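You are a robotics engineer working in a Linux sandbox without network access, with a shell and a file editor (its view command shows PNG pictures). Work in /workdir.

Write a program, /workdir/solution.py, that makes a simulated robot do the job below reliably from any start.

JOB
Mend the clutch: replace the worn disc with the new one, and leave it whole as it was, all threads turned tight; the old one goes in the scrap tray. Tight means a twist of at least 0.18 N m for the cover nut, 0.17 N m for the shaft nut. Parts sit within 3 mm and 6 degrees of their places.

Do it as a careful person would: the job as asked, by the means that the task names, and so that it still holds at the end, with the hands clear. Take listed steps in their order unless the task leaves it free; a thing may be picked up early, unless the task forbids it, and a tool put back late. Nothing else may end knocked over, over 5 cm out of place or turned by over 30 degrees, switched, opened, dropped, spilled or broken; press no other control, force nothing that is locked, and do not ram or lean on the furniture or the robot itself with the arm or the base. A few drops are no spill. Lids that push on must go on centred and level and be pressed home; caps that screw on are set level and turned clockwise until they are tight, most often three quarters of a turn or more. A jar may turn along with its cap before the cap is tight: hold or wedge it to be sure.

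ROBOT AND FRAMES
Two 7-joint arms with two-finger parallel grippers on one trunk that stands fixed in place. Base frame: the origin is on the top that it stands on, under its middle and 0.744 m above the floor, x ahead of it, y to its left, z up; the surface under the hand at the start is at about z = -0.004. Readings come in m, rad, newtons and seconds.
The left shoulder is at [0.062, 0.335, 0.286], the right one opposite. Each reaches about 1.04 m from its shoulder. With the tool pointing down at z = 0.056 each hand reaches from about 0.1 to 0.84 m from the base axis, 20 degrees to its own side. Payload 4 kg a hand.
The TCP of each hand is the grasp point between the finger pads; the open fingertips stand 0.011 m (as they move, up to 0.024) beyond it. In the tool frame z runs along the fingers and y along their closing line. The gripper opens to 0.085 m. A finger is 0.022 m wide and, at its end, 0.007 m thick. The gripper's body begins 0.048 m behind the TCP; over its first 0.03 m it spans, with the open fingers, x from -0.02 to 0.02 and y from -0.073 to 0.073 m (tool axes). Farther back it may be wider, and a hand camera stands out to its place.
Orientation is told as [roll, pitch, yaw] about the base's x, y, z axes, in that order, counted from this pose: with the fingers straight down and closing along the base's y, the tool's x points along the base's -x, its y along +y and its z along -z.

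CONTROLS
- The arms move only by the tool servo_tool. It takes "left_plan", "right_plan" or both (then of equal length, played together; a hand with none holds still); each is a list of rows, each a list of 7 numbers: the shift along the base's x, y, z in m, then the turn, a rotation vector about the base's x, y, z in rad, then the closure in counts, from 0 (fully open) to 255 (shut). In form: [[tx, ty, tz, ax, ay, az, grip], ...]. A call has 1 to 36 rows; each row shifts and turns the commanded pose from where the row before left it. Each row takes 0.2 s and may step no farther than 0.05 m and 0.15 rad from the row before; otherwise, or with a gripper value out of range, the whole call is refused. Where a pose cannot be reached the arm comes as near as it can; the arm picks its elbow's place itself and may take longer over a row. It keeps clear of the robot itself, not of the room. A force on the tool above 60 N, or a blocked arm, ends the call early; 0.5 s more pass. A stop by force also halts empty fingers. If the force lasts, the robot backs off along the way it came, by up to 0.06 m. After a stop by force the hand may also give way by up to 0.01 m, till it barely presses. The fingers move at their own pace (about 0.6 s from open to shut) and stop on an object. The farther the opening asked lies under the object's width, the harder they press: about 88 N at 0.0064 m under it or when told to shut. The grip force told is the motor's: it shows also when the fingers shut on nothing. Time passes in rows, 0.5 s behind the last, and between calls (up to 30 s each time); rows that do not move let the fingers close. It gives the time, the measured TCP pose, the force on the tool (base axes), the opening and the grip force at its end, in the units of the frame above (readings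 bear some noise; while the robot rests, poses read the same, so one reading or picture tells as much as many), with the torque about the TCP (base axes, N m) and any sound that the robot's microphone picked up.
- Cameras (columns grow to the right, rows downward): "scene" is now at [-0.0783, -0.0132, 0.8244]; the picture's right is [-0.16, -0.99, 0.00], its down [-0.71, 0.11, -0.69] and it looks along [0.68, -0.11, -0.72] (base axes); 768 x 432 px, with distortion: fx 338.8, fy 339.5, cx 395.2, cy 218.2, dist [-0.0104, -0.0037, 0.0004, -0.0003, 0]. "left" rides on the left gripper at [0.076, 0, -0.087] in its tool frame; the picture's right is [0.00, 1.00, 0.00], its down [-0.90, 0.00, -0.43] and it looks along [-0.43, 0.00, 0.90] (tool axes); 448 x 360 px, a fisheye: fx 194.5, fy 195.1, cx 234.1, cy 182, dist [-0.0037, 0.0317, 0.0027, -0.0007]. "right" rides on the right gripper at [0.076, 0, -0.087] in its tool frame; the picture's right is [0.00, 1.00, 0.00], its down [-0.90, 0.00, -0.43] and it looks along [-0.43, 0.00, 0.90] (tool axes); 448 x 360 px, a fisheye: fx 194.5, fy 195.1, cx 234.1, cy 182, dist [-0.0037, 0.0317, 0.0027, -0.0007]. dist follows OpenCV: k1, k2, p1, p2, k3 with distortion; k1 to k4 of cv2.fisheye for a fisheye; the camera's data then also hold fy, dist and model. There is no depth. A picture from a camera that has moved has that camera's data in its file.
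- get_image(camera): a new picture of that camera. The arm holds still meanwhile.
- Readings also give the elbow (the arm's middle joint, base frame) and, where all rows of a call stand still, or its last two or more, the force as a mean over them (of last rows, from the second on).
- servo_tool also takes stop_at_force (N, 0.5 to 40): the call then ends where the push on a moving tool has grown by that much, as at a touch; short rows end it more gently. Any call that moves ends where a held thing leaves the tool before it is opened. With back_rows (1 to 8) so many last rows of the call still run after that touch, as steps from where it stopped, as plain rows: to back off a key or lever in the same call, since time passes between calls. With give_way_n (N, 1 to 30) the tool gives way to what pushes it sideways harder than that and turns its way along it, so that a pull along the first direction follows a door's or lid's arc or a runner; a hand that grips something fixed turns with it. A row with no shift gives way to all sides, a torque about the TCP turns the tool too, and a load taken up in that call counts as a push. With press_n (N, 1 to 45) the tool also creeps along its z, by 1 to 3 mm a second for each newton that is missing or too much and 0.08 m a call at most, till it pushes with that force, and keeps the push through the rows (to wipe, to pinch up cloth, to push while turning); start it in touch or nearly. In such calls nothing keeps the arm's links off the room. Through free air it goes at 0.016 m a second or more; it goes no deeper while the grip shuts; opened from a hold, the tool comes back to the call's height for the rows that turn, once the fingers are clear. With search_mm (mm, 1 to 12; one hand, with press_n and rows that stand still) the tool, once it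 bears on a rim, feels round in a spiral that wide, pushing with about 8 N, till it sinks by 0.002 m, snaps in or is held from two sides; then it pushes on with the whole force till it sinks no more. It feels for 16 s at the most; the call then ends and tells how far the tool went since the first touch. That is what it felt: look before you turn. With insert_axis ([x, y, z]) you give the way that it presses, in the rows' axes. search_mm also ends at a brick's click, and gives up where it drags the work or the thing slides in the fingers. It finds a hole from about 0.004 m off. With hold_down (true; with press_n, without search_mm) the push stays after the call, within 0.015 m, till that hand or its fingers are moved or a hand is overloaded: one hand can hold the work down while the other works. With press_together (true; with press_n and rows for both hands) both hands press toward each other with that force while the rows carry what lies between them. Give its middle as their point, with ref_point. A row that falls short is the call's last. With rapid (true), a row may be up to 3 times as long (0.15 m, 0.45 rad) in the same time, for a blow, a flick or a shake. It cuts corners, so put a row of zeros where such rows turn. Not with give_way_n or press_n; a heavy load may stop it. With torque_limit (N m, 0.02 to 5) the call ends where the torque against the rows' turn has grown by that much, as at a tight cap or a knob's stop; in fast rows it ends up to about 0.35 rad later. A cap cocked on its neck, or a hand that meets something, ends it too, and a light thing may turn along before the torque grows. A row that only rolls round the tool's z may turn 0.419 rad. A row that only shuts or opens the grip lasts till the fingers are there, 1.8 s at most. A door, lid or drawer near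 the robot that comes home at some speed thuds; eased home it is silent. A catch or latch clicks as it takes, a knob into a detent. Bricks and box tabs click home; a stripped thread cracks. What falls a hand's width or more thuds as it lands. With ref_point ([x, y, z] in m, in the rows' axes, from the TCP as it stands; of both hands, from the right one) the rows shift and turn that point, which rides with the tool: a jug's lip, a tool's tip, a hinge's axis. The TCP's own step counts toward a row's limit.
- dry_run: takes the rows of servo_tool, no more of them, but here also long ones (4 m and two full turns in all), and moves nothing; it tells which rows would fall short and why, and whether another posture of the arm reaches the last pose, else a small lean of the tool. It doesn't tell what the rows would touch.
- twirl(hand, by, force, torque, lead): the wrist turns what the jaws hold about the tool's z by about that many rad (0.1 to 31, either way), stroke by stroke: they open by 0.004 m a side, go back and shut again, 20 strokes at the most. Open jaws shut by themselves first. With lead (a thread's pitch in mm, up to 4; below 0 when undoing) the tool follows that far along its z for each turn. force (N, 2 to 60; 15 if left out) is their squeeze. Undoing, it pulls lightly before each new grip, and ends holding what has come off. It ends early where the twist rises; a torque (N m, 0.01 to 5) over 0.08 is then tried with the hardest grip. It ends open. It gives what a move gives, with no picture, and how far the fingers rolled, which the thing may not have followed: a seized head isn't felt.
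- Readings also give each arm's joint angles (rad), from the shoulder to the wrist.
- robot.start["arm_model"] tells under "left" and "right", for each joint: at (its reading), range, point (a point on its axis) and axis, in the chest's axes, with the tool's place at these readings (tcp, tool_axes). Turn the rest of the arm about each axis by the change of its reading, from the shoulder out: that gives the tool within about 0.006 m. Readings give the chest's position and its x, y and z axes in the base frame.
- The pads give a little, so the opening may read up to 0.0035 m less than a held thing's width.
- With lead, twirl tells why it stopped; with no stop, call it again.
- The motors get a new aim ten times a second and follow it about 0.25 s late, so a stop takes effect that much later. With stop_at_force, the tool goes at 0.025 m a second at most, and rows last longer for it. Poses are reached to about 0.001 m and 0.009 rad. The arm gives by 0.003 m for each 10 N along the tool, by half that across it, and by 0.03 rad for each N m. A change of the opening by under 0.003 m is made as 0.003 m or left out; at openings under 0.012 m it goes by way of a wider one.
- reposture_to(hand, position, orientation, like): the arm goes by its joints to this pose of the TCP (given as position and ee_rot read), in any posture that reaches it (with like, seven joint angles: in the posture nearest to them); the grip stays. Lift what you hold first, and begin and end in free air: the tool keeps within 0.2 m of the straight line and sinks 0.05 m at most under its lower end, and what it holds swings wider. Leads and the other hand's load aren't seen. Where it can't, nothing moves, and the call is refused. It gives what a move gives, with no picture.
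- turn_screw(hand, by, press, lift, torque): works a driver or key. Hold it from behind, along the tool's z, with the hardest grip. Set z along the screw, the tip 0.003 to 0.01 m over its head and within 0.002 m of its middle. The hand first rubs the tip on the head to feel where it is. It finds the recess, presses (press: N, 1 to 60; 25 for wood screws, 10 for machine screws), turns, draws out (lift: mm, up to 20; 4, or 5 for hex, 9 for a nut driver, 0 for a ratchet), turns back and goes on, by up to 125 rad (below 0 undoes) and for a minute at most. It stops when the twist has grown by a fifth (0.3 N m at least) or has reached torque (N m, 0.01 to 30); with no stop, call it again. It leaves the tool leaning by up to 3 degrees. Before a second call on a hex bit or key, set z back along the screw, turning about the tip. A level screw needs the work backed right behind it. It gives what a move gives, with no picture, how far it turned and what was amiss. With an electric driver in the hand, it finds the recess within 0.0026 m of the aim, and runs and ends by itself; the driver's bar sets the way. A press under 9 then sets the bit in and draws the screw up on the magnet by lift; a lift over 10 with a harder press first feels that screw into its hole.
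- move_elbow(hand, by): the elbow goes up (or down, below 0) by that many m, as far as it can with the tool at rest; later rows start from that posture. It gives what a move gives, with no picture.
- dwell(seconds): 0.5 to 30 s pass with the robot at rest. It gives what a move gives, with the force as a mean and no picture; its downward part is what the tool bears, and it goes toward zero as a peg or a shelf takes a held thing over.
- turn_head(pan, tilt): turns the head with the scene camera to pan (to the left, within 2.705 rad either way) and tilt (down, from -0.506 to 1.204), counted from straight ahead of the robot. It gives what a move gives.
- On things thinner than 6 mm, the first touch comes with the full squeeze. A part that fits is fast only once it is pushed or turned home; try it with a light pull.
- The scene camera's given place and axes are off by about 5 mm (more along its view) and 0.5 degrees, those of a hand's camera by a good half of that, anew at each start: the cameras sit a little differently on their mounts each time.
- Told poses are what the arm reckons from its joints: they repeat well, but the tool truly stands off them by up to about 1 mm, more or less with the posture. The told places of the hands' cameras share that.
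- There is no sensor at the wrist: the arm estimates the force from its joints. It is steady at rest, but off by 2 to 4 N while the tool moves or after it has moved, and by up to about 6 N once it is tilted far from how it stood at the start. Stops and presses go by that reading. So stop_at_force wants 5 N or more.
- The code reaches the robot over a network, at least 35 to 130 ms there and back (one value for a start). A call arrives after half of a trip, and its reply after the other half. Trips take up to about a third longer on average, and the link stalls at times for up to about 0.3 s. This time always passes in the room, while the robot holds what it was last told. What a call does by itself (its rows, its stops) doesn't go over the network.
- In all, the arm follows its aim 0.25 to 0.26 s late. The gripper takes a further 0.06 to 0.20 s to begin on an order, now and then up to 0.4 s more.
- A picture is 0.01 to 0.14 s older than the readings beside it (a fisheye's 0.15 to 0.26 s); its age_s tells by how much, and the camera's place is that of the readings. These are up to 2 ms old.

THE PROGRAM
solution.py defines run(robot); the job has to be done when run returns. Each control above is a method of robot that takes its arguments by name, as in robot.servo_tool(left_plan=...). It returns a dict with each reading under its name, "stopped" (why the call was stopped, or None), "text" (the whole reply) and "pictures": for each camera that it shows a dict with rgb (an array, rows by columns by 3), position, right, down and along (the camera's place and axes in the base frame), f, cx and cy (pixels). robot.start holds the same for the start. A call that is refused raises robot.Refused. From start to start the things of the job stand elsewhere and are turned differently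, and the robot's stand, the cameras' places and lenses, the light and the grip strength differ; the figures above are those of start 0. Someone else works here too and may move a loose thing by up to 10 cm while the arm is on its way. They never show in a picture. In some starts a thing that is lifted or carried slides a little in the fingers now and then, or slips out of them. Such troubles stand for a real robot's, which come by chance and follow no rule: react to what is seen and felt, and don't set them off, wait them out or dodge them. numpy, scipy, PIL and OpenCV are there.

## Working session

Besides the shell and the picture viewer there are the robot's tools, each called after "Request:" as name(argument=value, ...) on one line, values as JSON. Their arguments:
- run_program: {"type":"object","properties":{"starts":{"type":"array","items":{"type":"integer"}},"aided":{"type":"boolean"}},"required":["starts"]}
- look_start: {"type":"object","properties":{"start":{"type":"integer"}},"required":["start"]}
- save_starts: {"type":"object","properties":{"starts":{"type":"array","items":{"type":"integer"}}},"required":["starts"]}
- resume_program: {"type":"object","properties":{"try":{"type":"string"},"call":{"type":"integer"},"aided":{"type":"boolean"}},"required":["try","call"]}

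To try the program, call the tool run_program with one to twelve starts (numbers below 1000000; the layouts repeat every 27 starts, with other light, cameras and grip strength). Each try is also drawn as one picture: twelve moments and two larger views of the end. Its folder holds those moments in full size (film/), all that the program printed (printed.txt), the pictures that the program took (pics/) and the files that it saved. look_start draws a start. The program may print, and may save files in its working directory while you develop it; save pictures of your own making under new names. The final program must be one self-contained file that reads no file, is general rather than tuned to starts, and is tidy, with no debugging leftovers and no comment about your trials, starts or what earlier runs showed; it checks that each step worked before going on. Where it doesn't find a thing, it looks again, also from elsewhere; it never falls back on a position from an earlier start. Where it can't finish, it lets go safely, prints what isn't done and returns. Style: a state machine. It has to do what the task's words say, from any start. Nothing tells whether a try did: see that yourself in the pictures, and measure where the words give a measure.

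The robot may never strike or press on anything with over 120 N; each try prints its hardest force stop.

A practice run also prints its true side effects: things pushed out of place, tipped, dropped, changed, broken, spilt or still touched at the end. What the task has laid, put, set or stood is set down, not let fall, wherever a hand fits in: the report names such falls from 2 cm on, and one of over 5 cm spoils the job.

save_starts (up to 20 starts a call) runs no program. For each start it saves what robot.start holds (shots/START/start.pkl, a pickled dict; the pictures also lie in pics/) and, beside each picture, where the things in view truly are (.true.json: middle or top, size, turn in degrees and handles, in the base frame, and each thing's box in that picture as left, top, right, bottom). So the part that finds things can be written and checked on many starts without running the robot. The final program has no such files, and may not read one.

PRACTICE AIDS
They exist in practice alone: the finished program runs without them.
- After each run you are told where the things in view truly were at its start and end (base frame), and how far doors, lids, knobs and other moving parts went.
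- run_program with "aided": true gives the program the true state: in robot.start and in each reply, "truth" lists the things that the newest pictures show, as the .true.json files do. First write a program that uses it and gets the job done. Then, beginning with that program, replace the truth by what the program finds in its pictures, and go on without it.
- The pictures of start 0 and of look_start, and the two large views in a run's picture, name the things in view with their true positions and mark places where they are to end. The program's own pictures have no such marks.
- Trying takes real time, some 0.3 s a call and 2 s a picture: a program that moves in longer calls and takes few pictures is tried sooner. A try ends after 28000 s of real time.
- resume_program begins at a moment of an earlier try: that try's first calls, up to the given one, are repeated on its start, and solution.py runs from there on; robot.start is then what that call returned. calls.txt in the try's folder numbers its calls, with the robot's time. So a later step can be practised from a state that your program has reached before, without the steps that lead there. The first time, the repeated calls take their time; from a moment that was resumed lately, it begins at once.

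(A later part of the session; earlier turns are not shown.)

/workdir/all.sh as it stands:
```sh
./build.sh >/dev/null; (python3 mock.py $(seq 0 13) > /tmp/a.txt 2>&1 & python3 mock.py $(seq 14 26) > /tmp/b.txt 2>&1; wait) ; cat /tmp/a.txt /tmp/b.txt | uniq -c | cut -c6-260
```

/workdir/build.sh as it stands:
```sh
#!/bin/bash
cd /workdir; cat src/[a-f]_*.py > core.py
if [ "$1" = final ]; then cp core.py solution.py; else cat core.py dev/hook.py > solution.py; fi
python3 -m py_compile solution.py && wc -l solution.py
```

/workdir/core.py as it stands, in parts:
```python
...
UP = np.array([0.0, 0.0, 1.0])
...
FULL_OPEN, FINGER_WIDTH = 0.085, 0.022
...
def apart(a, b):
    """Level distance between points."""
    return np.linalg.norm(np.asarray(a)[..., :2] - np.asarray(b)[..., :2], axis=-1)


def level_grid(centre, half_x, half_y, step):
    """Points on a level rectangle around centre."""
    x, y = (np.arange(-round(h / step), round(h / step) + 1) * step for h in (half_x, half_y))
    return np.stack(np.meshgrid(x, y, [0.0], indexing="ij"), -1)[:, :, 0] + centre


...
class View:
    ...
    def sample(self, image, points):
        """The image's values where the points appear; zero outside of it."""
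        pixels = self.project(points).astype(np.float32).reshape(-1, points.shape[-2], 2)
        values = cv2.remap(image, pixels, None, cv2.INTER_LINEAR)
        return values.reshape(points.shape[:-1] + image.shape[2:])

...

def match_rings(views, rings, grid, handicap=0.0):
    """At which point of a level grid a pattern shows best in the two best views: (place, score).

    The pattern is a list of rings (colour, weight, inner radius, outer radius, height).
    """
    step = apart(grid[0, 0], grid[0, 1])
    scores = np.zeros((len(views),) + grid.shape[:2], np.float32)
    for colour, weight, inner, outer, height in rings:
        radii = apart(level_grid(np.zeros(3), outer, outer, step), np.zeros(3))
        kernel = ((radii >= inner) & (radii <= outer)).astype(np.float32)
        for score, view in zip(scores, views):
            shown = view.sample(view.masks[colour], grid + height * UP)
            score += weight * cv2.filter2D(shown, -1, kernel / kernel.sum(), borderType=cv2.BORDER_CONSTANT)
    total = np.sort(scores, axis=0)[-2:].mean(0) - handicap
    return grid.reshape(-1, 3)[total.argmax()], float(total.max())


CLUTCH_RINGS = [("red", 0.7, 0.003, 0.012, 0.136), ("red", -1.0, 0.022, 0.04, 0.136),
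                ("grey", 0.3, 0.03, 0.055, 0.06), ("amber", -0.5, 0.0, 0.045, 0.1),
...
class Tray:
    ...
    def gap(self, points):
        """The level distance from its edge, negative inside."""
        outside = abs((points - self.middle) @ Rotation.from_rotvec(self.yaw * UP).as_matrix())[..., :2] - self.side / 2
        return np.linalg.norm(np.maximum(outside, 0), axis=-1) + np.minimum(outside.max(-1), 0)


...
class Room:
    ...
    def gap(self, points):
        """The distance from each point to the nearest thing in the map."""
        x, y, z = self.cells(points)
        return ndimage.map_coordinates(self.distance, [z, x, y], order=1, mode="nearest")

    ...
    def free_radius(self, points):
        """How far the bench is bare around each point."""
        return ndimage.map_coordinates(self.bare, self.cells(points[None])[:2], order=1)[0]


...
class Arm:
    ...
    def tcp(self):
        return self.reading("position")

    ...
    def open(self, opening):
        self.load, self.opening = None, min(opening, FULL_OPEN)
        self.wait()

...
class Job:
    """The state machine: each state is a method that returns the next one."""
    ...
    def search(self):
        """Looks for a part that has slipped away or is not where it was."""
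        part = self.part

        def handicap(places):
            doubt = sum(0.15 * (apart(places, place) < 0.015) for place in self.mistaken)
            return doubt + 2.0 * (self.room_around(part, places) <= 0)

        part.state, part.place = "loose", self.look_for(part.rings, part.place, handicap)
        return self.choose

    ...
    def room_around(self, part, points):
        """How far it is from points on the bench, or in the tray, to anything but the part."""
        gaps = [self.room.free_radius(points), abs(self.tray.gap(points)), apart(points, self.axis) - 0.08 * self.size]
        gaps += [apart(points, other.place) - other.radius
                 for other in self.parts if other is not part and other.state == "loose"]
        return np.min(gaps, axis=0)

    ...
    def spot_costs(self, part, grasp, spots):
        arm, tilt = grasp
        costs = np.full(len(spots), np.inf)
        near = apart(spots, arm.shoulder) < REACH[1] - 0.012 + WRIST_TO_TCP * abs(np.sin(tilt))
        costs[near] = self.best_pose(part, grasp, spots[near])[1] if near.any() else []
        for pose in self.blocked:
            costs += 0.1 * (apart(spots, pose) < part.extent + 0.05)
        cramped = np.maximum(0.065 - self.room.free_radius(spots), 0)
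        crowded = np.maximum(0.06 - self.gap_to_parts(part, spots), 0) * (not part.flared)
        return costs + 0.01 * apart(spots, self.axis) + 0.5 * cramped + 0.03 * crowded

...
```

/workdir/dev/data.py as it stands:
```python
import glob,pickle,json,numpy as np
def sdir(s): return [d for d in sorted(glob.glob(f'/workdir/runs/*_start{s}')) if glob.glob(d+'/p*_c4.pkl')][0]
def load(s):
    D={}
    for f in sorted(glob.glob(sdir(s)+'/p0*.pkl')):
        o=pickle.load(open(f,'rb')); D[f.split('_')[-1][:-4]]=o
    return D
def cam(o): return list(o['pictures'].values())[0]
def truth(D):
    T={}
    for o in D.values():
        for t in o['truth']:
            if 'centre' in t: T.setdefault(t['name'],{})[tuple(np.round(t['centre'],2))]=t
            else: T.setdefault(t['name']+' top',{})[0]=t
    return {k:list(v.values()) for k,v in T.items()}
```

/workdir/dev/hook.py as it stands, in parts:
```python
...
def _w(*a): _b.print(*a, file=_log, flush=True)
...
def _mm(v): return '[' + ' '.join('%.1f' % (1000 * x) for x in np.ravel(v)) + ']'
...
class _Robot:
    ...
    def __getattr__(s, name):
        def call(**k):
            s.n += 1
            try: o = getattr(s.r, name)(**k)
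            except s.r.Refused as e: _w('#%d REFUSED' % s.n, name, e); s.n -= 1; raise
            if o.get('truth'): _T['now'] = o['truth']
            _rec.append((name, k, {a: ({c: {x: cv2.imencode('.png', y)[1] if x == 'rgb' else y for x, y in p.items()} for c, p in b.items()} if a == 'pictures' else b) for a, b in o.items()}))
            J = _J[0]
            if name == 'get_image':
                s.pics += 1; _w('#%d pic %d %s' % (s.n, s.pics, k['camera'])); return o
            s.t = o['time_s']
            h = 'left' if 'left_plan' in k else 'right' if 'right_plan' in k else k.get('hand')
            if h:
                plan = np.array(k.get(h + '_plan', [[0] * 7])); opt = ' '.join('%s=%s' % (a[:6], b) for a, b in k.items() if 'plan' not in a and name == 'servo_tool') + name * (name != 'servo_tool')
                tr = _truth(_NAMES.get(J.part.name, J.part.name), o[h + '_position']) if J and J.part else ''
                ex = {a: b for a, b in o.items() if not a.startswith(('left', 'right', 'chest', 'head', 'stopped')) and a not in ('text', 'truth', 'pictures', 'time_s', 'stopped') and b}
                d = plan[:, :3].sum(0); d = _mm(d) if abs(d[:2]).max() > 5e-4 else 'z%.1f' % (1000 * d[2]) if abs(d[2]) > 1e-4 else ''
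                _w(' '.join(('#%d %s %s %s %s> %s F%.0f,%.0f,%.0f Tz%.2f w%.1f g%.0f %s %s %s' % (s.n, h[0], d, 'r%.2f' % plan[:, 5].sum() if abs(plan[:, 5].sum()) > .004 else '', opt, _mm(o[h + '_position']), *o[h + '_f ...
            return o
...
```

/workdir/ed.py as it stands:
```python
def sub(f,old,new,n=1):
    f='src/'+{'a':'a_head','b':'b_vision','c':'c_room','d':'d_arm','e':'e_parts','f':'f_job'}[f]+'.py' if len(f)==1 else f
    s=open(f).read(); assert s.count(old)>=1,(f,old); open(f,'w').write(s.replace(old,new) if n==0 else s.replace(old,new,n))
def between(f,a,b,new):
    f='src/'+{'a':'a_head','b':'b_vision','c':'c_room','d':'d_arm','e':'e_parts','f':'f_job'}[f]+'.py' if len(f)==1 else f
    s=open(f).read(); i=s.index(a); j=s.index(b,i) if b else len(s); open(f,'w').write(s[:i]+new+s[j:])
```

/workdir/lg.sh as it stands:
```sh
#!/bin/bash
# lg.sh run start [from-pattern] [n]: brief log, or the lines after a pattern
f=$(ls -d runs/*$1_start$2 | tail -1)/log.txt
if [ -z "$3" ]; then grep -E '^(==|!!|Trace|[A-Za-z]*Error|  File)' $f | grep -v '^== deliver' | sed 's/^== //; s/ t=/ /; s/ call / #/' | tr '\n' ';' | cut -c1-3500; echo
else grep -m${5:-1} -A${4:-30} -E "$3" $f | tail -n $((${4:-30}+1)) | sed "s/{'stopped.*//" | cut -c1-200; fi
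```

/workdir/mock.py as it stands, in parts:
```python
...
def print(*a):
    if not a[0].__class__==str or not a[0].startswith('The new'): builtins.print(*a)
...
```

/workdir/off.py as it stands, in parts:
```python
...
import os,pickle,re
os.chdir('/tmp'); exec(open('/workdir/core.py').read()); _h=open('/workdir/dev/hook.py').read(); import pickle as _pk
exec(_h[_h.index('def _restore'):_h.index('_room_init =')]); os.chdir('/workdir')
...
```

View /workdir/v/a.png

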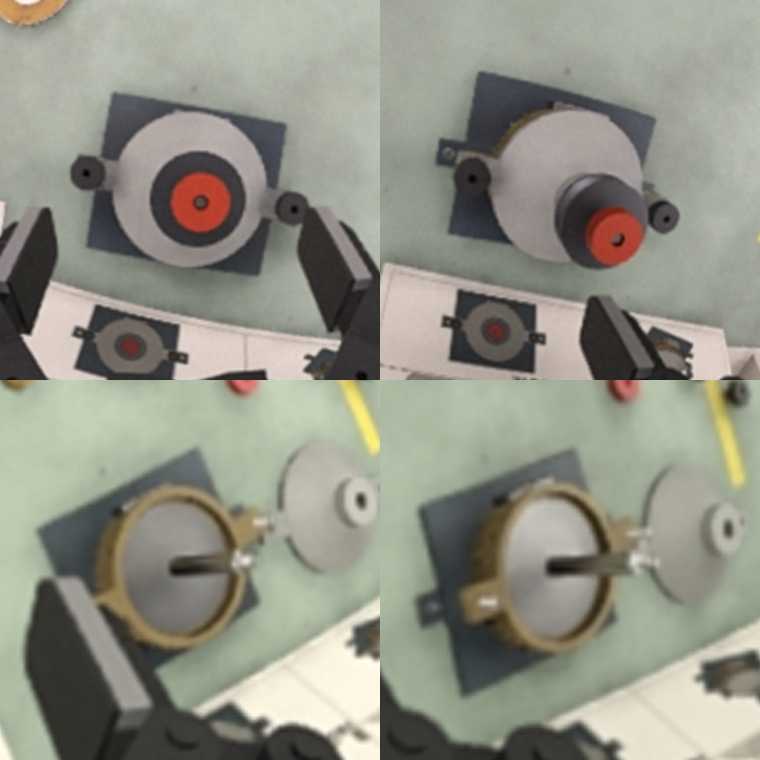

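```bash
cd /workdir && python3 - <<'E'
exec(open('ed.py').read())
between('b','def match_rings(','CLUTCH_RINGS =','''def ring_scores(views, rings, grid):
    """How well a pattern shows at each point of a level grid, in the two best views.

    The pattern is a list of rings (colour, weight, inner radius, outer radius, height).
    """
    step = apart(grid[0, 0], grid[0, 1])
    scores = np.zeros((len(views),) + grid.shape[:2], np.float32)
    for colour, weight, inner, outer, height in rings:
        radii = apart(level_grid(np.zeros(3), outer, outer, step), np.zeros(3))
        kernel = ((radii >= inner) & (radii <= outer)).astype(np.float32)
        for score, view in zip(scores, views):
            shown = view.sample(view.masks[colour], grid + height * UP)
            score += weight * cv2.filter2D(shown, -1, kernel / kernel.sum(), borderType=cv2.BORDER_CONSTANT)
    return np.sort(scores, axis=0)[-2:].mean(0)


def match_rings(views, rings, grid, handicap=0.0):
    """Where on the grid a pattern shows best: (place, score)."""
    scores = ring_scores(views, rings, grid) - handicap
    return grid.reshape(-1, 3)[scores.argmax()], float(scores.max())


''')
between('f','        def handicap(places):','        part.state, part.place = "loose", self.look_for','''        def handicap(places):
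            doubt = sum(0.15 * (apart(places, place) < 0.015) for place in self.mistaken)
            lookalike = (ring_scores(self.views, part.rings, places) > 0.5) & (self.room.free_radius(places) < 0.02)
            return doubt + 2.0 * (lookalike | (self.room_around(part, places) < 0.002))

''')
sub('f','''        return costs + 0.01 * apart(spots, self.axis) + 0.5 * cramped + 0.03 * crowded''','''        hidden = np.maximum(0.06 - self.room.gap(np.linspace(spots, self.axis, 12) + 0.16 * UP).min(0), 0)
        return costs + 0.012 * apart(spots, self.axis) + 0.5 * cramped + 0.03 * crowded + 0.2 * hidden''')
sub('dev/hook.py','''            s.n += 1
            try:''','''            s.n += 1
            if '_inject' in globals(): _inject(name, k)
            try:''')
E
cat > dev/exp4.py <<'E'

_rng = np.random.default_rng(int(_time.time() * 1000) % 2**31); _I = {'left': None, 'count': {}}
_th = Job.take_hold
def _take_hold(self, part, arm, tilt):
    _th(self, part, arm, tilt); key = (id(part), self.agenda[0][1]); n = _I['count'][key] = _I['count'].get(key, 0) + 1
    p = _P.get(part.name, _P['*']) * (n <= 2) * (self.failures < 4)
    _I['left'] = int(_rng.integers(1, 16)) if _rng.random() < p else None; _I['z'] = arm.tcp[2]
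Job.take_hold = _take_hold
def _inject(name, k):
    J = _J[0]
    if name != 'servo_tool' or _I['left'] is None or not J.arm.load: return
    key = J.arm.side + '_plan'
    if key not in k: return
    P = np.array(k[key]); z = J.arm.tcp[2] + np.cumsum(P[:, 2])
    if 'stop_at_force' in k and P[0, 2] < 0: _I['left'] = None; return
    for i in range(len(P)):
        if np.linalg.norm(P[i, :3]) > .002 and z[i] > _I['z'] + .02: _I['left'] -= .5 if 'stop_at_force' in k else 1
        if _I['left'] <= 0:
            P = np.vstack([P[:i + 3], np.zeros((3, 7))])[:i + 3]; P[i:, 6] = 255 * (1 - (J.part.width + .007) / FULL_OPEN); k[key] = P.tolist(); _I['left'] = None
            _w('  DROP', J.part.name, _mm(J.arm.tcp + P[:i + 1, :3].sum(0))); return
E
cat > drops.py <<'E'
import re,sys,glob
for f in sorted(sum([glob.glob(f'runs/{a}*/log.txt') for a in sys.argv[1:]],[])):
    L=open(f).read().split('\n'); print(f, re.findall(r'size \S+ (\[.*?\])','\n'.join(L))[-1:])
    for i,l in enumerate(L):
        if 'slipped out' not in l: continue
        pos=re.findall(r'> \[(.*?)\]',L[i-1]); T=''; fails=[]; end='?'; views=0
        for m in L[i+1:]:
            t=re.search(r'T(\[.*?\]) y\S+ (t\S+)',m)
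            if 'seen_in_hand' in m: end='OK'; break
            if 'give_up' in m: end='LOST'; break
            if t and views<3: T=t[1]+t[2]
            if ' pic ' in m: views+=1
            if m.startswith('!!'): fails.append(m.split(': ')[1][:22])
        T=T or ''.join(re.findall(r'T(\[.*?\]) y\S+ (t\S+)',L[i-1])[0]) if 'T[' in L[i-1] or T else ''
        print(' ',L[i-1].split()[0],l[3:].split(':')[0],'' if 'DROP' in L[i-2] else 'REAL',[int(float(x)) for x in pos[0].split()],'->',T,end,'v%d'%views,fails or '')
E
bash all.sh 2>&1 | cut -c1-170; L=1 python3 mock.py 17 20 21 22 25
```

```text
 1 0 right cpu 6 min 28 {} ['worn disR0.5@0.72,-0.15', 'worn disL0.4@0.77,0.14']
 1 1 right cpu 7 min 15 {'pick_up new disc': 14} ['coverR0.0@0.70,-0.52(!8)', 'worn disR0.5@0.82,-0.07']
 1 2 right cpu 13 min 10 {'pick_up new disc': 10} ['worn disR0.5@0.78,0.06', 'new discL0.8@0.85,0.21', 'new discL0.4@0.76,-0.10']
 1 3 right cpu 7 min 21 {} ['worn disR0.5@0.78,-0.08', 'new discL0.4@0.78,0.09']
 1 4 right cpu 5 min 20 {} ['worn disR0.5@0.85,-0.05']
 1 5 right cpu 13 min 32 {} ['worn disR0.5@0.85,-0.46', 'worn disR0.7@0.89,-0.09', 'new discL0.6@0.76,0.01']
 1 6 right cpu 7 min 31 {} ['worn disR0.5@0.77,-0.00', 'worn disL0.5@0.84,0.28']
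 1 7 left cpu 2 min 39 {} ['worn disL0.5@0.20,-0.01']
 1 8 right cpu 8 min 32 {} ['coverR0.0@0.60,-0.50(!11)', 'worn disR0.5@0.79,-0.02', 'worn disL0.4@0.85,0.15']
 1 10 right cpu 9 min 28 {} ['worn disR0.5@0.79,-0.04', 'worn disL0.5@0.77,0.23', 'new discR0.7@0.87,-0.18']
 1 11 right cpu 8 min 26 {} ['worn disR0.5@0.80,0.01', 'new discL0.5@0.79,-0.12']
 1 12 right cpu 10 min 25 {} ['worn disR0.5@0.80,-0.02', 'new discL0.2@0.76,0.14']
 1 13 right cpu 8 min 28 {} ['worn disR0.5@0.78,-0.10', 'new discL0.5@0.79,0.04']
 1 14 right cpu 7 min 28 {} ['worn disR0.5@0.79,-0.04', 'worn disL0.5@0.86,0.23']
 1 15 right cpu 8 min 11 {'pick_up new disc': 10} ['coverR0.0@0.62,-0.48(!0)', 'worn disR0.5@0.87,-0.06', 'new discL0.6@0.78,0.07']
 1 16 right cpu 12 min 34 {} ['worn disR0.5@0.87,-0.42', 'worn disR0.5@0.77,-0.06', 'worn disL0.4@0.85,0.13']
 1 17 right cpu 9 min 34 {} ['worn disR0.5@0.74,-0.06']
 1 18 right cpu 7 min 13 {'pick_up cover nut': 12} ['worn disR0.5@0.75,-0.12', 'new discL0.5@0.83,0.00']
 1 19 right cpu 9 min 22 {} ['worn disR0.5@0.82,-0.05', 'new discL0.4@0.75,0.12']
 1 20 right cpu 2 min 15 {'park cover nut': 14} ['worn disR0.5@0.82,0.02']
 1 21 left cpu 6 min 38 {} ['worn disL0.5@0.16,-0.07']
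 1 22 right cpu 2 min 42 {} ['worn disR0.5@0.78,0.08']
 1 23 right cpu 8 min 18 {} ['worn disR0.5@0.80,0.00', 'new discL0.3@0.76,0.14']
 1 24 right cpu 2 min 36 {} ['worn disR0.5@0.74,0.16']
 1 25 right cpu 3 min 39 {} ['worn disR0.5@0.17,0.07']
 1 26 right cpu 6 min 23 {} ['worn disR0.5@0.81,-0.00', 'worn disL0.5@0.83,0.15']
17 right cpu 9 min 34 {} shaft nuR0.0@0.70,-0.60 pulleyR0.3@0.84,-0.38 spacerR0.3@0.86,-0.28 cover nuR0.0@0.68,-0.16 cover nuR0.0@0.36,0.02 coverR0.0@0.74,-0.48 springR0.5@0.87,-0.20 worn disR0.5@0.74,-0.06
20 right cpu 2 min 15 {'park cover nut': 14} shaft nuR0.0@0.64,-0.58 pulleyR0.3@0.84,-0.36 spacerR0.3@0.80,-0.60 cover nuR0.0@0.60,-0.48 cover nuR0.0@0.72,-0.12 coverR0.0@0.74,-0.48 springR0.5@0.87,-0.44 worn disR0.5@0.82,0.02
21 left cpu 6 min 38 {} shaft nuL0.0@0.14,0.62 pulleyL0.3@0.26,0.74 spacerL0.3@0.12,0.68 cover nuL0.0@0.18,0.68 cover nuL0.0@0.36,0.72 coverL0.0@0.30,0.60 springL0.5@0.40,0.75 worn disL0.5@0.16,-0.07
22 right cpu 2 min 42 {} shaft nuR0.0@0.64,-0.60 pulleyR0.3@0.84,-0.22 spacerR0.3@0.84,-0.32 cover nuR0.0@0.70,-0.62 cover nuR0.0@0.60,-0.64 coverR0.0@0.70,-0.48 springR0.5@0.83,-0.40 worn disR0.5@0.78,0.08
25 right cpu 3 min 39 {} shaft nuR0.0@0.18,-0.06 pulleyR0.3@0.86,-0.34 spacerR0.3@0.24,-0.08 cover nuR0.0@0.12,-0.08 cover nuR0.0@0.34,-0.44 coverR0.0@0.40,-0.56 springR0.5@0.12,0.17 worn disR0.5@0.17,0.07
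```

```bash
cd /workdir && ./build.sh && cat dev/exp4.py >> solution.py && echo "_P = {'*': .6, 'cover': .3, 'pulley': .4, 'worn disc': .3, 'new disc': .3}" >> solution.py && python3 -m py_compile solution.py
```

```text
1588 solution.py
```

Request:
run_program(starts=[54,61,71,75,76,79], aided=true)

```text
start 54: the program ran to its end; ended at 1066 s after 633 calls; force stops 0; side effects: clutch knob on the floor; picture: runs/024_start54/film.png
truly, at the start (base frame, m): new disc middle [0.768, -0.04, 0.006], turned -172.0 degrees; clutch cover middle [0.646, -0.316, 0.064], turned 88.0 degrees; belt pulley middle [0.646, -0.316, 0.106], turned 88.0 degrees; cover nut middle [0.643, -0.39, 0.057], turned -117.0 degrees; cover nut middle [0.649, -0.242, 0.057], turned -55.0 degrees; shaft nut middle [0.646, -0.316, 0.123], turned 55.0 degrees; scrap tray top [0.769, 0.137, 0.0], turned 82.0 degrees; leaflet middle [0.519, 0.059, 0.135], turned -92.0 degrees; waistband patch middle [0.206, -0.669, 0.014], turned -92.0 degrees; zip sample middle [0.155, -0.581, 0.016], turned -92.0 degrees; leaflet middle [0.365, -0.815, 0.135], turned -92.0 degrees; sample rest middle [0.154, -0.602, 0.004], turned -92.0 degrees; button fly sample middle [0.158, -0.515, 0.014], turned -92.0 degrees; pocket sample middle [0.106, -0.665, 0.014], turned -92.0 degrees; leaflet middle [0.43, -0.377, 0.135], turned 88.0 degrees; scrap tray middle [0.769, 0.137, 0.007], turned 82.0 degrees
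truly, at the end (base frame, m): new disc middle [0.646, -0.316, 0.04], turned 151.0 degrees; clutch spring middle [0.614, -0.333, 0.047], turned -118.0 degrees; clutch cover middle [0.74, -0.48, 0.019], turned 78.0 degrees; spacer collar middle [0.82, -0.36, 0.002], turned 84.0 degrees; belt pulley middle [0.821, -0.28, 0.004], turned 90.0 degrees; cover nut middle [0.657, -0.49, 0.006], turned 160.0 degrees; cover nut middle [0.677, 0.076, 0.008], turned -3.0 degrees; worn disc middle [0.767, 0.138, 0.01], turned -177.0 degrees; scrap tray top [0.769, 0.137, 0.0], turned 82.0 degrees; leaflet middle [0.365, -0.815, 0.135], turned -92.0 degrees; leaflet middle [0.396, 0.985, 0.135], turned -92.0 degrees; waistband patch middle [0.206, -0.669, 0.014], turned -92.0 degrees; trims board middle [0.141, -0.876, 0.015], turned -92.0 degrees
park shaft nut: it slipped out of the fingers
park cover nut: it slipped out of the fingers
park cover nut: it slipped out of the fingers
park cover nut: it slipped out of the fingers
take_off worn disc: it slipped out of the fingers
take_off worn disc: it slipped out of the fingers
take_off worn disc: it slipped out of the fingers
fit spring: it slipped out of the fingers
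take_off spring: the fingers did not find it
search spring: it is nowhere to be seen
pick_up spring: the right arm could not go on
recover spring: the right arm could not go on
pick_up spring: the right arm could not go on
recover spring: the right arm could not go on
pick_up spring: the right arm could not go on
recover spring: the right arm could not go on
Not done: the spring is not fitted; the cover is not fitted; the cover nut is not fitted; the cover nut is not fitted; the spacer is not fitted; the pulley is not fitted; the shaft nut is not fitted

start 61: the program ran to its end; ended at 298 s after 170 calls; force stops 0; side effects: none; picture: runs/024_start61/film.png
truly, at the start (base frame, m): new disc middle [0.059, -0.202, 0.009], turned 127.0 degrees; clutch cover middle [0.303, 0.179, 0.071], turned -96.0 degrees; belt pulley middle [0.303, 0.179, 0.117], turned -96.0 degrees; cover nut middle [0.311, 0.259, 0.065], turned -84.0 degrees; cover nut middle [0.295, 0.1, 0.064], turned -96.0 degrees; shaft nut middle [0.303, 0.179, 0.135], turned -96.0 degrees; scrap tray top [0.201, -0.021, 0.002], turned -80.0 degrees; leaflet middle [0.406, -0.203, 0.137], turned 84.0 degrees; leaflet middle [0.522, 0.227, 0.137], turned -96.0 degrees; eyelet bar middle [0.637, -0.096, 0.008], turned 84.0 degrees
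truly, at the end (base frame, m): 
park shaft nut: it slipped out of the fingers
search shaft nut: the left arm could not go on
recover shaft nut: row 1 steps farther than a row can; nothing moved
recover shaft nut: row 1 steps farther than a row can; nothing moved
recover shaft nut: row 1 steps farther than a row can; nothing moved
recover shaft nut: row 1 steps farther than a row can; nothing moved
recover shaft nut: row 1 steps farther than a row can; nothing moved
recover shaft nut: row 1 steps farther than a row can; nothing moved
recover shaft nut: row 1 steps farther than a row can; nothing moved
Not done: the shaft nut is not fitted; the worn disc is not scrapped; the new disc is not fitted
give_up shaft nut: row 1 steps farther than a row can; nothing moved

start 71: the program ran to its end; ended at 900 s after 536 calls; force stops 0; side effects: none; picture: runs/024_start71/film.png
truly, at the start (base frame, m): new disc middle [0.735, 0.154, 0.0], turned -81.0 degrees; clutch cover middle [0.703, -0.29, 0.058], turned 96.0 degrees; belt pulley middle [0.703, -0.29, 0.1], turned 96.0 degrees; cover nut middle [0.71, -0.363, 0.052], turned -132.0 degrees; cover nut middle [0.696, -0.216, 0.051], turned 96.0 degrees; shaft nut middle [0.703, -0.29, 0.116], turned 96.0 degrees; leaflet middle [0.521, -0.381, 0.114], turned 94.0 degrees; leaflet middle [0.526, 0.065, 0.114], turned -84.0 degrees; tension nut middle [0.321, -0.282, 0.007], turned -84.0 degrees; tension nut middle [0.327, -0.342, 0.007], turned -84.0 degrees; tension nut middle [0.333, -0.402, 0.007], turned -84.0 degrees; beehive spring middle [0.261, -0.288, 0.007], turned -84.0 degrees; beehive spring middle [0.267, -0.348, 0.007], turned -84.0 degrees; spring board middle [0.267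, -0.348, -0.005], turned -84.0 degrees; beehive spring middle [0.273, -0.408, 0.007], turned -84.0 degrees; felt washer middle [0.282, 0.105, 0.009], turned -84.0 degrees
truly, at the end (base frame, m): new disc middle [0.703, -0.289, 0.034], turned -130.0 degrees; clutch spring middle [0.882, -0.172, 0.002], turned -16.0 degrees; clutch cover middle [0.719, -0.48, 0.013], turned 78.0 degrees; spacer collar middle [0.808, -0.52, -0.004], turned -63.0 degrees; belt pulley middle [0.841, -0.381, -0.002], turned 58.0 degrees; cover nut middle [0.72, -0.161, 0.0], turned 150.0 degrees; cover nut middle [0.66, -0.661, 0.0], turned 88.0 degrees; shaft nut middle [0.7, -0.62, -0.002], turned -153.0 degrees; worn disc middle [0.746, -0.041, 0.005], turned 134.0 degrees; scrap tray top [0.745, -0.051, -0.005], turned -105.0 degrees; leaflet middle [0.275, 0.964, 0.114], turned -84.0 degrees; leaflet middle [0.494, -0.823, 0.114], turned -84.0 degrees; pocket sample middle [0.216, -0.714, 0.01], turned -84.0 degrees; waistband patch middle [0.318, -0.704, 0.01], turned -84.0 degrees; trims board middle [0.281, -0.915, 0.011], turned -84.0 degrees
take_off spacer: it slipped out of the fingers
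park spacer: it slipped out of the fingers
fit new disc: it slipped out of the fingers
fit spring: it slipped out of the fingers
pick_up spring: the right arm could not go on
recover spring: the right arm could not go on
pick_up spring: the right arm could not go on
recover spring: the right arm could not go on
pick_up spring: the right arm could not go on
recover spring: the right arm could not go on
pick_up spring: the right arm could not go on
recover spring: the right arm could not go on
Not done: the spring is not fitted; the cover is not fitted; the cover nut is not fitted; the cover nut is not fitted; the spacer is not fitted; the pulley is not fitted; the shaft nut is not fitted

start 75: the program ran to its end; ended at 1367 s after 963 calls; force stops 0; side effects: none; picture: runs/024_start75/film.png
truly, at the start (base frame, m): new disc middle [0.194, 0.151, 0.009], turned 49.0 degrees; clutch cover middle [0.313, 0.399, 0.067], turned -94.0 degrees; belt pulley middle [0.313, 0.399, 0.11], turned -94.0 degrees; cover nut middle [0.318, 0.473, 0.06], turned -94.0 degrees; cover nut middle [0.308, 0.324, 0.06], turned -94.0 degrees; shaft nut middle [0.313, 0.399, 0.126], turned -94.0 degrees; scrap tray top [0.162, -0.076, 0.003], turned -31.0 degrees; leaflet middle [0.428, 0.02, 0.135], turned 86.0 degrees; leaflet middle [0.531, 0.454, 0.135], turned -94.0 degrees; scrap tray middle [0.162, -0.076, 0.01], turned -31.0 degrees; felt washer middle [0.665, -0.066, 0.017], turned 86.0 degrees; eyelet bar middle [0.655, 0.134, 0.008], turned 86.0 degrees; felt washer middle [0.662, -0.122, 0.017], turned 86.0 degrees
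truly, at the end (base frame, m): new disc middle [0.313, 0.399, 0.043], turned -82.0 degrees; clutch spring middle [0.297, 0.745, 0.011], turned 104.0 degrees; clutch cover middle [0.316, 0.614, 0.022], turned -33.0 degrees; spacer collar middle [0.22, 0.7, 0.005], turned 33.0 degrees; belt pulley middle [0.12, 0.701, 0.007], turned 48.0 degrees; cover nut middle [0.132, 0.474, 0.01], turned 44.0 degrees; cover nut middle [0.394, 0.689, 0.009], turned -156.0 degrees; shaft nut middle [0.141, 0.62, 0.006], turned -124.0 degrees; worn disc middle [0.158, -0.068, 0.013], turned 107.0 degrees; scrap tray top [0.162, -0.076, 0.003], turned -31.0 degrees; square mast middle [0.346, 0.878, 0.105], turned -94.0 degrees; overlock cone middle [0.233, 0.835, 0.046], turned -94.0 degrees; overlock cone middle [0.239, 0.925, 0.046], turned -94.0 degrees; overlock cone middle [0.143, 0.842, 0.046], turned -94.0 degrees; overlock cone middle [0.149, 0.931, 0.046], turned -94.0 degrees; mast block middle [0.346, 0.878, 0.012], turned -94.0 degrees
take_off spacer: it slipped out of the fingers
park cover nut: it slipped out of the fingers
take_off cover: it slipped out of the fingers
take_off cover: it slipped out of the fingers
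scrap worn disc: it slipped out of the fingers
take_off worn disc: the fingers did not find it
pick_up worn disc: the fingers did not find it
fit spring: it slipped out of the fingers
search spring: it is nowhere to be seen
search spring: it is nowhere to be seen
search spring: it is nowhere to be seen
search spring: it is nowhere to be seen
search spring: it is nowhere to be seen
search spring: it is nowhere to be seen
search spring: it is nowhere to be seen
search spring: it is nowhere to be seen
Not done: the spring is not fitted; the cover is not fitted; the cover nut is not fitted; the cover nut is not fitted; the spacer is not fitted; the pulley is not fitted; the shaft nut is not fitted

start 76: the program ran to its end; ended at 2236 s after 1339 calls; force stops 0; side effects: clutch pulley on the floor; clutch nut is still touched; picture: runs/024_start76/film.png
truly, at the start (base frame, m): new disc middle [0.735, -0.096, 0.007], turned 81.0 degrees; clutch cover middle [0.665, -0.284, 0.067], turned 90.0 degrees; belt pulley middle [0.665, -0.284, 0.112], turned 90.0 degrees; cover nut middle [0.664, -0.362, 0.06], turned 90.0 degrees; cover nut middle [0.665, -0.206, 0.062], turned -92.0 degrees; shaft nut middle [0.665, -0.284, 0.13], turned 90.0 degrees; leaflet middle [0.526, 0.087, 0.123], turned -90.0 degrees; waistband patch middle [0.234, -0.653, 0.014], turned -90.0 degrees; leaflet middle [0.4, -0.792, 0.123], turned -90.0 degrees; felt washer middle [0.29, 0.152, 0.016], turned -90.0 degrees; zip sample middle [0.183, -0.565, 0.016], turned -90.0 degrees; pocket sample middle [0.139, -0.653, 0.014], turned -90.0 degrees; eyelet bar middle [0.307, -0.042, 0.006], turned -90.0 degrees; sample rest middle [0.182, -0.586, 0.004], turned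 -90.0 degrees; felt washer middle [0.291, 0.214, 0.016], turned -90.0 degrees; button fly sample middle [0.183, -0.496, 0.014], turned -90.0 degrees
truly, at the end (base frame, m): clutch cover middle [0.665, -0.284, 0.067], turned -90.0 degrees; spacer collar middle [0.664, -0.284, 0.098], turned 90.0 degrees; belt pulley middle [1.417, 2.43, -0.735], turned -119.0 degrees; cover nut middle [0.664, -0.362, 0.06], turned -24.0 degrees; cover nut middle [0.665, -0.206, 0.06], turned 6.0 degrees; shaft nut middle [0.722, -0.382, 0.006], turned 58.0 degrees; worn disc middle [0.804, 0.089, 0.011], turned 95.0 degrees; scrap tray top [0.789, 0.082, 0.0], turned 96.0 degrees; leaflet middle [0.46, -0.358, 0.123], turned 94.0 degrees; scrap tray middle [0.789, 0.082, 0.007], turned 96.0 degrees; leaflet middle [0.526, 0.087, 0.123], turned -90.0 degrees; leaflet middle [0.373, 1.008, 0.123], turned -90.0 degrees; tension nut middle [0.284, -0.238, 0.013], turned -90.0 degrees; tension nut middle [0.283, -0.296, 0.013], turned -90.0 degrees; leaflet middle [0.403, 0.568, 0.123], turned 90.0 degrees; eyelet bar middle [0.307, -0.042, 0.006], turned -90.0 degrees
park shaft nut: it slipped out of the fingers
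park cover nut: it slipped out of the fingers
park cover: it touches down too early
fit spring: it slipped out of the fingers
take_off spring: the fingers did not find it
fit cover: it slipped out of the fingers
fit cover: it slipped out of the fingers
pick_up cover nut: the fingers did not find it
pick_up cover nut: the fingers did not find it
pick_up cover nut: the fingers did not find it
pick_up cover nut: the fingers did not find it
pick_up cover nut: the fingers did not find it
pick_up cover nut: the fingers did not find it
pick_up cover nut: it is not where it was
pick_up cover nut: the fingers did not find it
fit pulley: it slipped out of the fingers
park pulley: it slipped out of the fingers
pick_up pulley: the fingers did not find it
pick_up pulley: the fingers did not find it
pick_up pulley: the fingers did not find it
pick_up pulley: the fingers did not find it
pick_up pulley: the fingers did not find it
pick_up pulley: the fingers did not find it
pick_up pulley: the right arm could not go on
Not done: the pulley is not fitted; the shaft nut is not fitted
give_up pulley: the right arm could not go on

start 79: the program ran to its end; ended at 1303 s after 739 calls; force stops 0; side effects: none; picture: runs/024_start79/film.png
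truly, at the start (base frame, m): new disc middle [0.197, -0.173, 0.011], turned -34.0 degrees; clutch cover middle [0.262, 0.259, 0.072], turned -84.0 degrees; belt pulley middle [0.262, 0.259, 0.117], turned -84.0 degrees; cover nut middle [0.255, 0.338, 0.065], turned -84.0 degrees; cover nut middle [0.27, 0.181, 0.065], turned -84.0 degrees; shaft nut middle [0.262, 0.259, 0.137], turned 83.0 degrees; scrap tray top [0.175, 0.076, 0.004], turned -161.0 degrees; leaflet middle [0.44, -0.095, 0.136], turned 96.0 degrees; leaflet middle [0.472, 0.793, 0.136], turned 96.0 degrees; square mast middle [0.215, 0.737, 0.115], turned -84.0 degrees; scrap tray middle [0.175, 0.076, 0.011], turned -161.0 degrees; leaflet middle [0.468, 0.35, 0.136], turned -84.0 degrees; waistband patch middle [0.652, 0.666, 0.019], turned 96.0 degrees; mast block middle [0.215, 0.737, 0.014], turned -84.0 degrees; eyelet bar middle [0.645, 0.056, 0.01], turned 96.0 degrees; zip sample middle [0.712, 0.592, 0.021], turned 96.0 degrees
truly, at the end (base frame, m): new disc middle [0.263, 0.26, 0.046], turned 105.0 degrees; clutch spring middle [0.251, 0.322, 0.056], turned -74.0 degrees; clutch cover middle [0.28, -0.441, 0.025], turned -146.0 degrees; spacer collar middle [0.24, -0.081, 0.006], turned 139.0 degrees; belt pulley middle [0.24, 0.44, 0.009], turned -78.0 degrees; cover nut middle [0.044, 0.228, 0.013], turned -91.0 degrees; cover nut middle [0.4, -0.56, 0.01], turned -44.0 degrees; shaft nut middle [0.2, -0.04, 0.008], turned -62.0 degrees; worn disc middle [0.176, 0.077, 0.015], turned -81.0 degrees; scrap tray top [0.175, 0.075, 0.004], turned -161.0 degrees; square mast middle [0.215, 0.737, 0.115], turned -84.0 degrees; leaflet middle [0.472, 0.793, 0.136], turned 96.0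 degrees; overlock cone middle [0.101, 0.766, 0.046], turned -84.0 degrees; mast block middle [0.215, 0.737, 0.014], turned -84.0 degrees; overlock cone middle [0.127, 0.659, 0.046], turned -85.0 degrees
park spacer: it slipped out of the fingers
park spacer: it slipped out of the fingers
park cover nut: it slipped out of the fingers
park cover nut: it slipped out of the fingers
park spring: it slipped out of the fingers
fit new disc: it slipped out of the fingers
pick_up spring: the fingers did not find it
pick_up spring: the fingers did not find it
pick_up spring: the left arm could not go on
recover spring: the left arm could not go on
pick_up spring: the left arm could not go on
recover spring: the left arm could not go on
pick_up spring: the left arm could not go on
recover spring: the left arm could not go on
pick_up spring: the left arm could not go on
Not done: the spring is not fitted; the cover is not fitted; the cover nut is not fitted; the cover nut is not fitted; the spacer is not fitted; the pulley is not fitted; the shaft nut is not fitted
```

```bash
cd /workdir && python3 drops.py 024 | cut -c1-200
```

```text
runs/024_start54/log.txt ['[645.6 -315.9 -4.1]']
  #144 park shaft nut  [641, -419, 211] -> [1289 -7 -744]t151 OK v6 
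  #266 park cover nut  [663, -306, 202] -> [643 -390 47]t0 OK v3 
  #342 park cover nut  [642, -389, 176] ->  OK v1 
  #365 park cover nut  [668, -452, 176] -> [646 -316 40]t0 OK v3 
  #423 take_off worn disc  [637, -316, 171] ->  OK v1 
  #433 take_off worn disc  [637, -316, 168] ->  OK v1 
  #443 take_off worn disc REAL [638, -316, 104] ->  OK v1 
  #529 fit spring  [637, -316, 194] ->  LOST v15 ['the fingers did not fi', 'it is nowhere to be se', 'the right arm could no', 'the right arm could no', 'the right arm could no', 'the right arm could
runs/024_start61/log.txt ['[303.1 179.0 -2.2]']
  #155 park shaft nut  [309, 135, 350] -> [199 97 0]t176 LOST v0 ['the left arm could not', 'row 1 steps farther th', 'row 1 steps farther th', 'row 1 steps farther th', 'row 1 steps farther th', 'row
runs/024_start71/log.txt ['[702.9 -289.4 -9.7]']
  #183 take_off spacer  [698, -289, 149] -> [703 -290 81]t0 OK v1 
  #197 park spacer  [813, -558, 208] -> [695 -216 48]t0 OK v3 
  #413 fit new disc  [738, -173, 193] -> [750 -98 -2]t11 OK v5 
  #468 fit spring  [792, -255, 187] -> [882 -172 -14]t90 LOST v9 ['the right arm could no', 'the right arm could no', 'the right arm could no', 'the right arm could no', 'the right arm could no', 'the
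runs/024_start75/log.txt ['[312.9 399.1 -1.3]']
  #177 take_off spacer  [310, 403, 167] -> [313 399 90]t0 OK v1 
  #322 park cover nut  [306, 510, 180] -> [307 325 57]t0 OK v3 
  #476 take_off cover  [313, 398, 180] -> [313 399 44]t0 OK v1 
  #488 take_off cover  [313, 399, 142] ->  OK v1 
  #538 scrap worn disc  [308, 405, 314] -> [243 534 -4]t19 OK v8 ['the fingers did not fi', 'the fingers did not fi']
  #660 fit spring  [277, 734, 204] -> [297 745 -3]t90 LOST v64 ['it is nowhere to be se', 'it is nowhere to be se', 'it is nowhere to be se', 'it is nowhere to be se', 'it is nowhere to be se', 'it is
runs/024_start76/log.txt ['[664.9 -284.3 -4.3]']
  #137 park shaft nut  [665, -506, 219] -> [719 -381 -6]t9 OK v4 
  #306 park cover nut  [697, -500, 180] -> [580 -641 -4]t0 OK v4 
  #424 fit spring  [657, -287, 201] -> [901 -480 -4]t180 OK v5 ['the fingers did not fi']
  #491 fit cover  [706, -459, 260] -> [701 -522 -4]t0 OK v4 
  #521 fit cover  [701, -521, 234] -> [689 -510 -4]t0 OK v4 
  #1127 fit pulley  [662, -284, 174] -> [665 -285 104]t0 OK v1 
  #1141 park pulley  [802, -235, 218] -> [1417 2430 -744]t0 LOST v29 ['the fingers did not fi', 'the fingers did not fi', 'the fingers did not fi', 'the fingers did not fi', 'the fingers did not fi', 
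runs/024_start79/log.txt ['[262.8 259.7 -0.3]']
  #201 park spacer  [261, 256, 351] -> [263 259 97]t0 OK v1 
  #213 park spacer  [261, 255, 317] -> [262 260 97]t0 OK v1 
  #325 park cover nut  [229, 190, 210] -> [270 181 54]t0 OK v4 
  #445 park cover nut  [270, 180, 359] -> [270 181 63]t0 OK v1 
  #507 park spring  [232, 392, 227] -> [251 322 47]t0 OK v7 
  #580 fit new disc  [195, -165, 362] -> [181 -175 0]t0 OK v4 
```

```bash
cd /workdir && ./lg.sh 024 61 'DROP shaft' 32 | cut -c1-230; echo; ./lg.sh 024 54 'DROP shaft' 75 | grep -v '^#.* r > \|pic' | tail -32 | cut -c1-150
```

```text
  DROP shaft nut [306.3 157.8 350.4]
#155 l [6.3 -43.7 1.1] r-0.50 > [309.4 135.1 350.3] F-1,3,-0 Tz-0.13 w39.1 g0 T[199 97 0] y-172 t176 {'heard': 'thud'}
!! park shaft nut: it slipped out of the fingers
== recover shaft nut t=290 call 155
#156 l > [309.3 134.9 350.1] F-1,2,0 Tz-0.14 w51.3 g0
#157 l > [309.4 135.1 350.0] F-1,2,0 Tz-0.09 w51.3 g0
#158 l z0.2 > [309.3 135.1 350.1] F-1,2,0 Tz-0.09 w51.3 g0
== search shaft nut t=292 call 158
#159 l > [309.3 135.0 350.1] F-1,2,-0 Tz-0.10 w85.3 g0
#160 l z9.8 > [309.4 135.1 360.9] F-0,1,-0 Tz-0.12 w85.3 g0
#161 l [0.0 -70.0 -0.5] r3.61 > [306.3 122.6 360.4] F-2,2,1 Tz-0.11 w85.3 g0
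!! search shaft nut: the left arm could not go on
== recover shaft nut t=297 call 161
#162 REFUSED servo_tool row 1 steps farther than a row can; nothing moved
!! recover shaft nut: row 1 steps farther than a row can; nothing moved
== recover shaft nut t=297 call 161
#162 REFUSED servo_tool row 1 steps farther than a row can; nothing moved
!! recover shaft nut: row 1 steps farther than a row can; nothing moved
== recover shaft nut t=297 call 161
#162 REFUSED servo_tool row 1 steps farther than a row can; nothing moved
!! recover shaft nut: row 1 steps farther than a row can; nothing moved
== recover shaft nut t=297 call 161
#162 REFUSED servo_tool row 1 steps farther than a row can; nothing moved
!! recover shaft nut: row 1 steps farther than a row can; nothing moved
== recover shaft nut t=297 call 161
#162 REFUSED servo_tool row 1 steps farther than a row can; nothing moved
!! recover shaft nut: row 1 steps farther than a row can; nothing moved
== recover shaft nut t=297 call 161
#162 REFUSED servo_tool row 1 steps farther than a row can; nothing moved
!! recover shaft nut: row 1 steps farther than a row can; nothing moved
== recover shaft nut t=297 call 161
#162 REFUSED servo_tool row 1 steps farther than a row can; nothing moved
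!! recover shaft nut: row 1 steps farther than a row can; nothing moved

#167 r [-120.2 -249.9 0.5] r-0.40 > [641.6 -669.3 361.2] F0,2,3 Tz-0.07 w85.1 g0
  .. match_rings [812.9 60.8 -4.1] 0.78
== take_off pulley t=305 call 169
#171 r [0.7 353.1 -0.6] r0.56 > [641.4 -316.2 360.0] F0,1,0 Tz-0.04 w67.1 g0
#172 r z-192.9 > [642.6 -316.4 167.0] F0,0,1 Tz0.30 w67.1 g0
#173 r z-25.4 > [642.4 -316.7 142.5] F-1,1,2 Tz0.15 w67.1 g0
#174 r z-17.9 stop_a=7.0> [642.4 -316.4 124.1] F-1,-1,4 Tz0.21 w67.1 g0
  .. seen_in_hand [-4.7 -0.1 26.3] offset [-4.6 -0.3 26.3]
#178 r z38.6 stop_a=25> [642.4 -316.2 163.3] F1,0,-1 Tz-0.05 w53.3 g52
== deliver pulley t=317 call 178
== park pulley t=317 call 178
#179 r z49.6 > [642.4 -315.9 212.1] F-0,1,-0 Tz0.13 w53.3 g52
#180 r [174.4 35.8 0.1] r0.04 > [817.4 -280.7 212.5] F-0,-0,2 Tz0.14 w53.3 g51
#181 r z-135.1 > [817.1 -279.3 77.6] F1,2,-0 Tz0.08 w53.3 g51
#182 r z-27.1 > [817.1 -280.4 49.0] F1,1,3 Tz-0.04 w53.3 g51
#183 r z-40.0 stop_a=6> [816.9 -280.2 22.1] F-0,-1,3 Tz0.06 w53.3 g51 stopped in row 9: TOUCH
#185 r z30.0 > [817.1 -280.0 52.3] F-1,1,2 Tz0.13 w68.4 g0
== take_off spacer t=328 call 186
#188 r z141.5 > [816.6 -280.1 193.4] F-0,-0,2 Tz0.21 w40.3 g0
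#189 r [-175.4 -36.0 0.2] r-0.04 > [641.4 -315.6 193.9] F1,1,2 Tz0.09 w40.3 g0
#190 r z-25.1 > [641.3 -316.9 168.7] F-1,-1,2 Tz0.27 w40.3 g0
#191 r z-40.2 > [642.1 -316.5 128.6] F-3,2,3 Tz-0.01 w40.3 g0
#192 r z-14.2 stop_a=7.0> [641.9 -316.6 113.8] F0,1,2 Tz0.19 w40.3 g0
  .. seen_in_hand [-5.5 0.1 27.4] offset [-4.2 -0.2 27.8]
#196 r z49.6 stop_a=25> [641.6 -316.1 164.5] F0,0,-0 Tz-0.01 w25.6 g51
== deliver spacer t=340 call 196
== park spacer t=340 call 196
#197 r z50.0 > [641.4 -316.0 215.0] F-1,1,-1 Tz-0.07 w25.6 g51
#198 r [174.4 -43.8 -0.5] r-0.06 > [816.3 -360.4 213.4] F-2,1,1 Tz-0.03 w25.6 g50
#199 r z-134.7 > [816.0 -359.4 79.3] F0,1,3 Tz0.01 w25.6 g51
#200 r z-27.2 > [816.1 -359.6 51.8] F0,-1,2 Tz0.07 w25.6 g51
#201 r z-40.0 stop_a=6> [816.2 -359.7 23.6] F-0,0,3 Tz0.16 w25.6 g51 stopped in row 9: TOUCH
```

```bash
cd /workdir && for s in 71 79; do grep -m1 -B14 -A6 'pick_up spring: the .* arm could not' runs/024_start$s/log.txt | cut -c1-200; echo; done; grep -m1 -B18 'pick_up cover nut: the fingers' runs/024_start76/log.txt | cut -c1-160
```

```text
#494 r [-0.1 499.9 0.3] r0.65 > [792.7 -5.7 360.2] F0,0,1 Tz0.17 w85.1 g0
#495 r > [792.8 -5.5 359.5] F0,0,0 Tz0.18 w85.1 g0
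#496 pic 46 right
  .. match_rings [840.6 -732.7 -9.7] 0.65
#497 r > [792.8 -5.5 359.7] F0,0,0 Tz0.18 w85.1 g0
#498 r [-300.0 -100.0 -0.1] r0.07 > [492.0 -105.4 360.0] F2,0,1 Tz0.03 w85.1 g0
#499 r > [492.7 -105.8 359.6] F2,0,0 Tz0.07 w85.1 g0
#500 pic 47 right
  .. match_rings [840.6 -732.7 -9.7] 0.65
== pick_up spring t=835 call 500
  .. route (0.128, 'right', 0.85, '[880.0 -460.0 -9.7]')
#501 r > [492.8 -105.8 359.7] F2,-0,0 Tz0.07 w85.1 g0
#502 r [338.7 -615.7 0.0] r-1.49 > [831.0 -721.2 359.4] F-1,2,-2 Tz0.04 w85.1 g0
#503 r [2.6 -0.8 -288.4] > [838.8 -720.2 84.5] F-1,3,11 Tz-0.03 w86.1 g4
!! pick_up spring: the right arm could not go on
== recover spring t=847 call 503
#504 r z30.0 r-0.01 > [834.4 -721.3 102.4] F-0,3,-3 Tz-0.10 w85.1 g0
!! recover spring: the right arm could not go on
== recover spring t=849 call 504
#505 r z30.0 r0.01 > [834.1 -721.6 131.7] F-1,2,-2 Tz0.04 w85.1 g0
#506 r z0.4 > [834.4 -722.1 132.0] F-1,3,-2 Tz0.03 w85.1 g0

#688 pic 63 left
  .. match_rings [102.8 665.2 -0.3] 0.74
== pick_up spring t=1203 call 688
  .. route (0.13, 'left', 0.85, '[160.0 -100.0 -0.3]')
#689 l > [337.3 452.5 359.9] F0,-1,1 Tz0.14 w84.8 g0
#690 l [-226.3 203.4 0.1] r1.92 > [112.0 656.1 359.8] F-1,-1,3 Tz0.06 w84.8 g0
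#691 l z-279.1 > [111.5 656.1 81.0] F-1,-2,2 Tz-0.03 w84.8 g0
#692 l move_elbow> [111.6 656.1 80.9] F-1,-2,2 Tz-0.02 w84.8 g0
#693 l > [111.6 656.1 80.9] F-1,-2,2 Tz-0.01 w84.8 g0
#694 pic 64 left
  .. match_rings [112.8 663.2 -0.3] 0.85
  .. find [117.3 665.5 -0.3] edge 0.27
#695 l > [111.6 656.1 81.0] F-0,-1,2 Tz-0.02 w38.8 g24
#696 l [14.1 -0.1 -27.3] r-0.04 > [113.6 654.7 70.4] F-7,-10,49 Tz0.27 w39.9 g35
!! pick_up spring: the left arm could not go on
== recover spring t=1220 call 696
#697 l z30.0 r-0.01 > [125.3 656.2 83.3] F-0,-1,-0 Tz-0.01 w39.9 g35
!! recover spring: the left arm could not go on
== recover spring t=1221 call 697
#698 l z30.0 r0.01 > [125.6 655.7 113.6] F-1,-1,-1 Tz0.06 w39.9 g36
#699 l z-0.1 > [125.5 655.8 113.5] F-1,-1,-0 Tz0.06 w39.9 g36

#558 r > [665.0 -284.2 104.3] F0,1,-1 Tz-0.06 w54.3 g0
#559 r z30.0 > [664.1 -284.3 134.4] F-1,2,-1 Tz-0.10 w54.3 g0
#560 r z75.3 > [663.8 -284.9 210.2] F-1,0,-2 Tz0.07 w54.3 g0
== pick_up cover nut t=937 call 560
  .. route (0.108, 'right', 0.75, '[720.0 -500.0 -4.3]')
#561 r > [664.0 -284.8 209.5] F-1,0,-2 Tz0.08 w85.2 g0 T[709 -412 -4] y-122 t180
#562 r [1.2 -104.0 -0.3] r1.68 > [665.5 -387.9 209.1] F0,2,-1 Tz0.25 w85.2 g0
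#563 r move_elbow> [665.5 -388.6 209.6] F-1,1,-0 Tz-0.13 w85.2 g0
#564 r z-122.3 > [665.5 -388.7 86.9] F-0,1,-0 Tz-0.09 w85.2 g0
#565 r > [665.4 -388.8 87.2] F-0,1,-0 Tz-0.06 w85.2 g0
#566 pic 56 right
  .. match_rings [664.4 -379.1 -4.3] 0.87
  .. find [666.6 -379.5 -4.3] edge 0.29
#567 r > [665.5 -388.8 87.3] F-0,1,-0 Tz-0.06 w41.7 g0
#568 r [2.2 -2.4 -33.7] > [668.2 -390.9 54.9] F-1,1,0 Tz-0.08 w41.7 g0
#569 r z-21.3 stop_a=7.0> [667.8 -391.8 32.0] F0,1,0 Tz0.03 w41.7 g0
#570 r > [667.7 -391.8 31.9] F0,1,0 Tz0.03 w17.7 g0
#571 r > [667.7 -391.8 31.9] F0,1,0 Tz0.02 w17.7 g0
!! pick_up cover nut: the fingers did not find it
```

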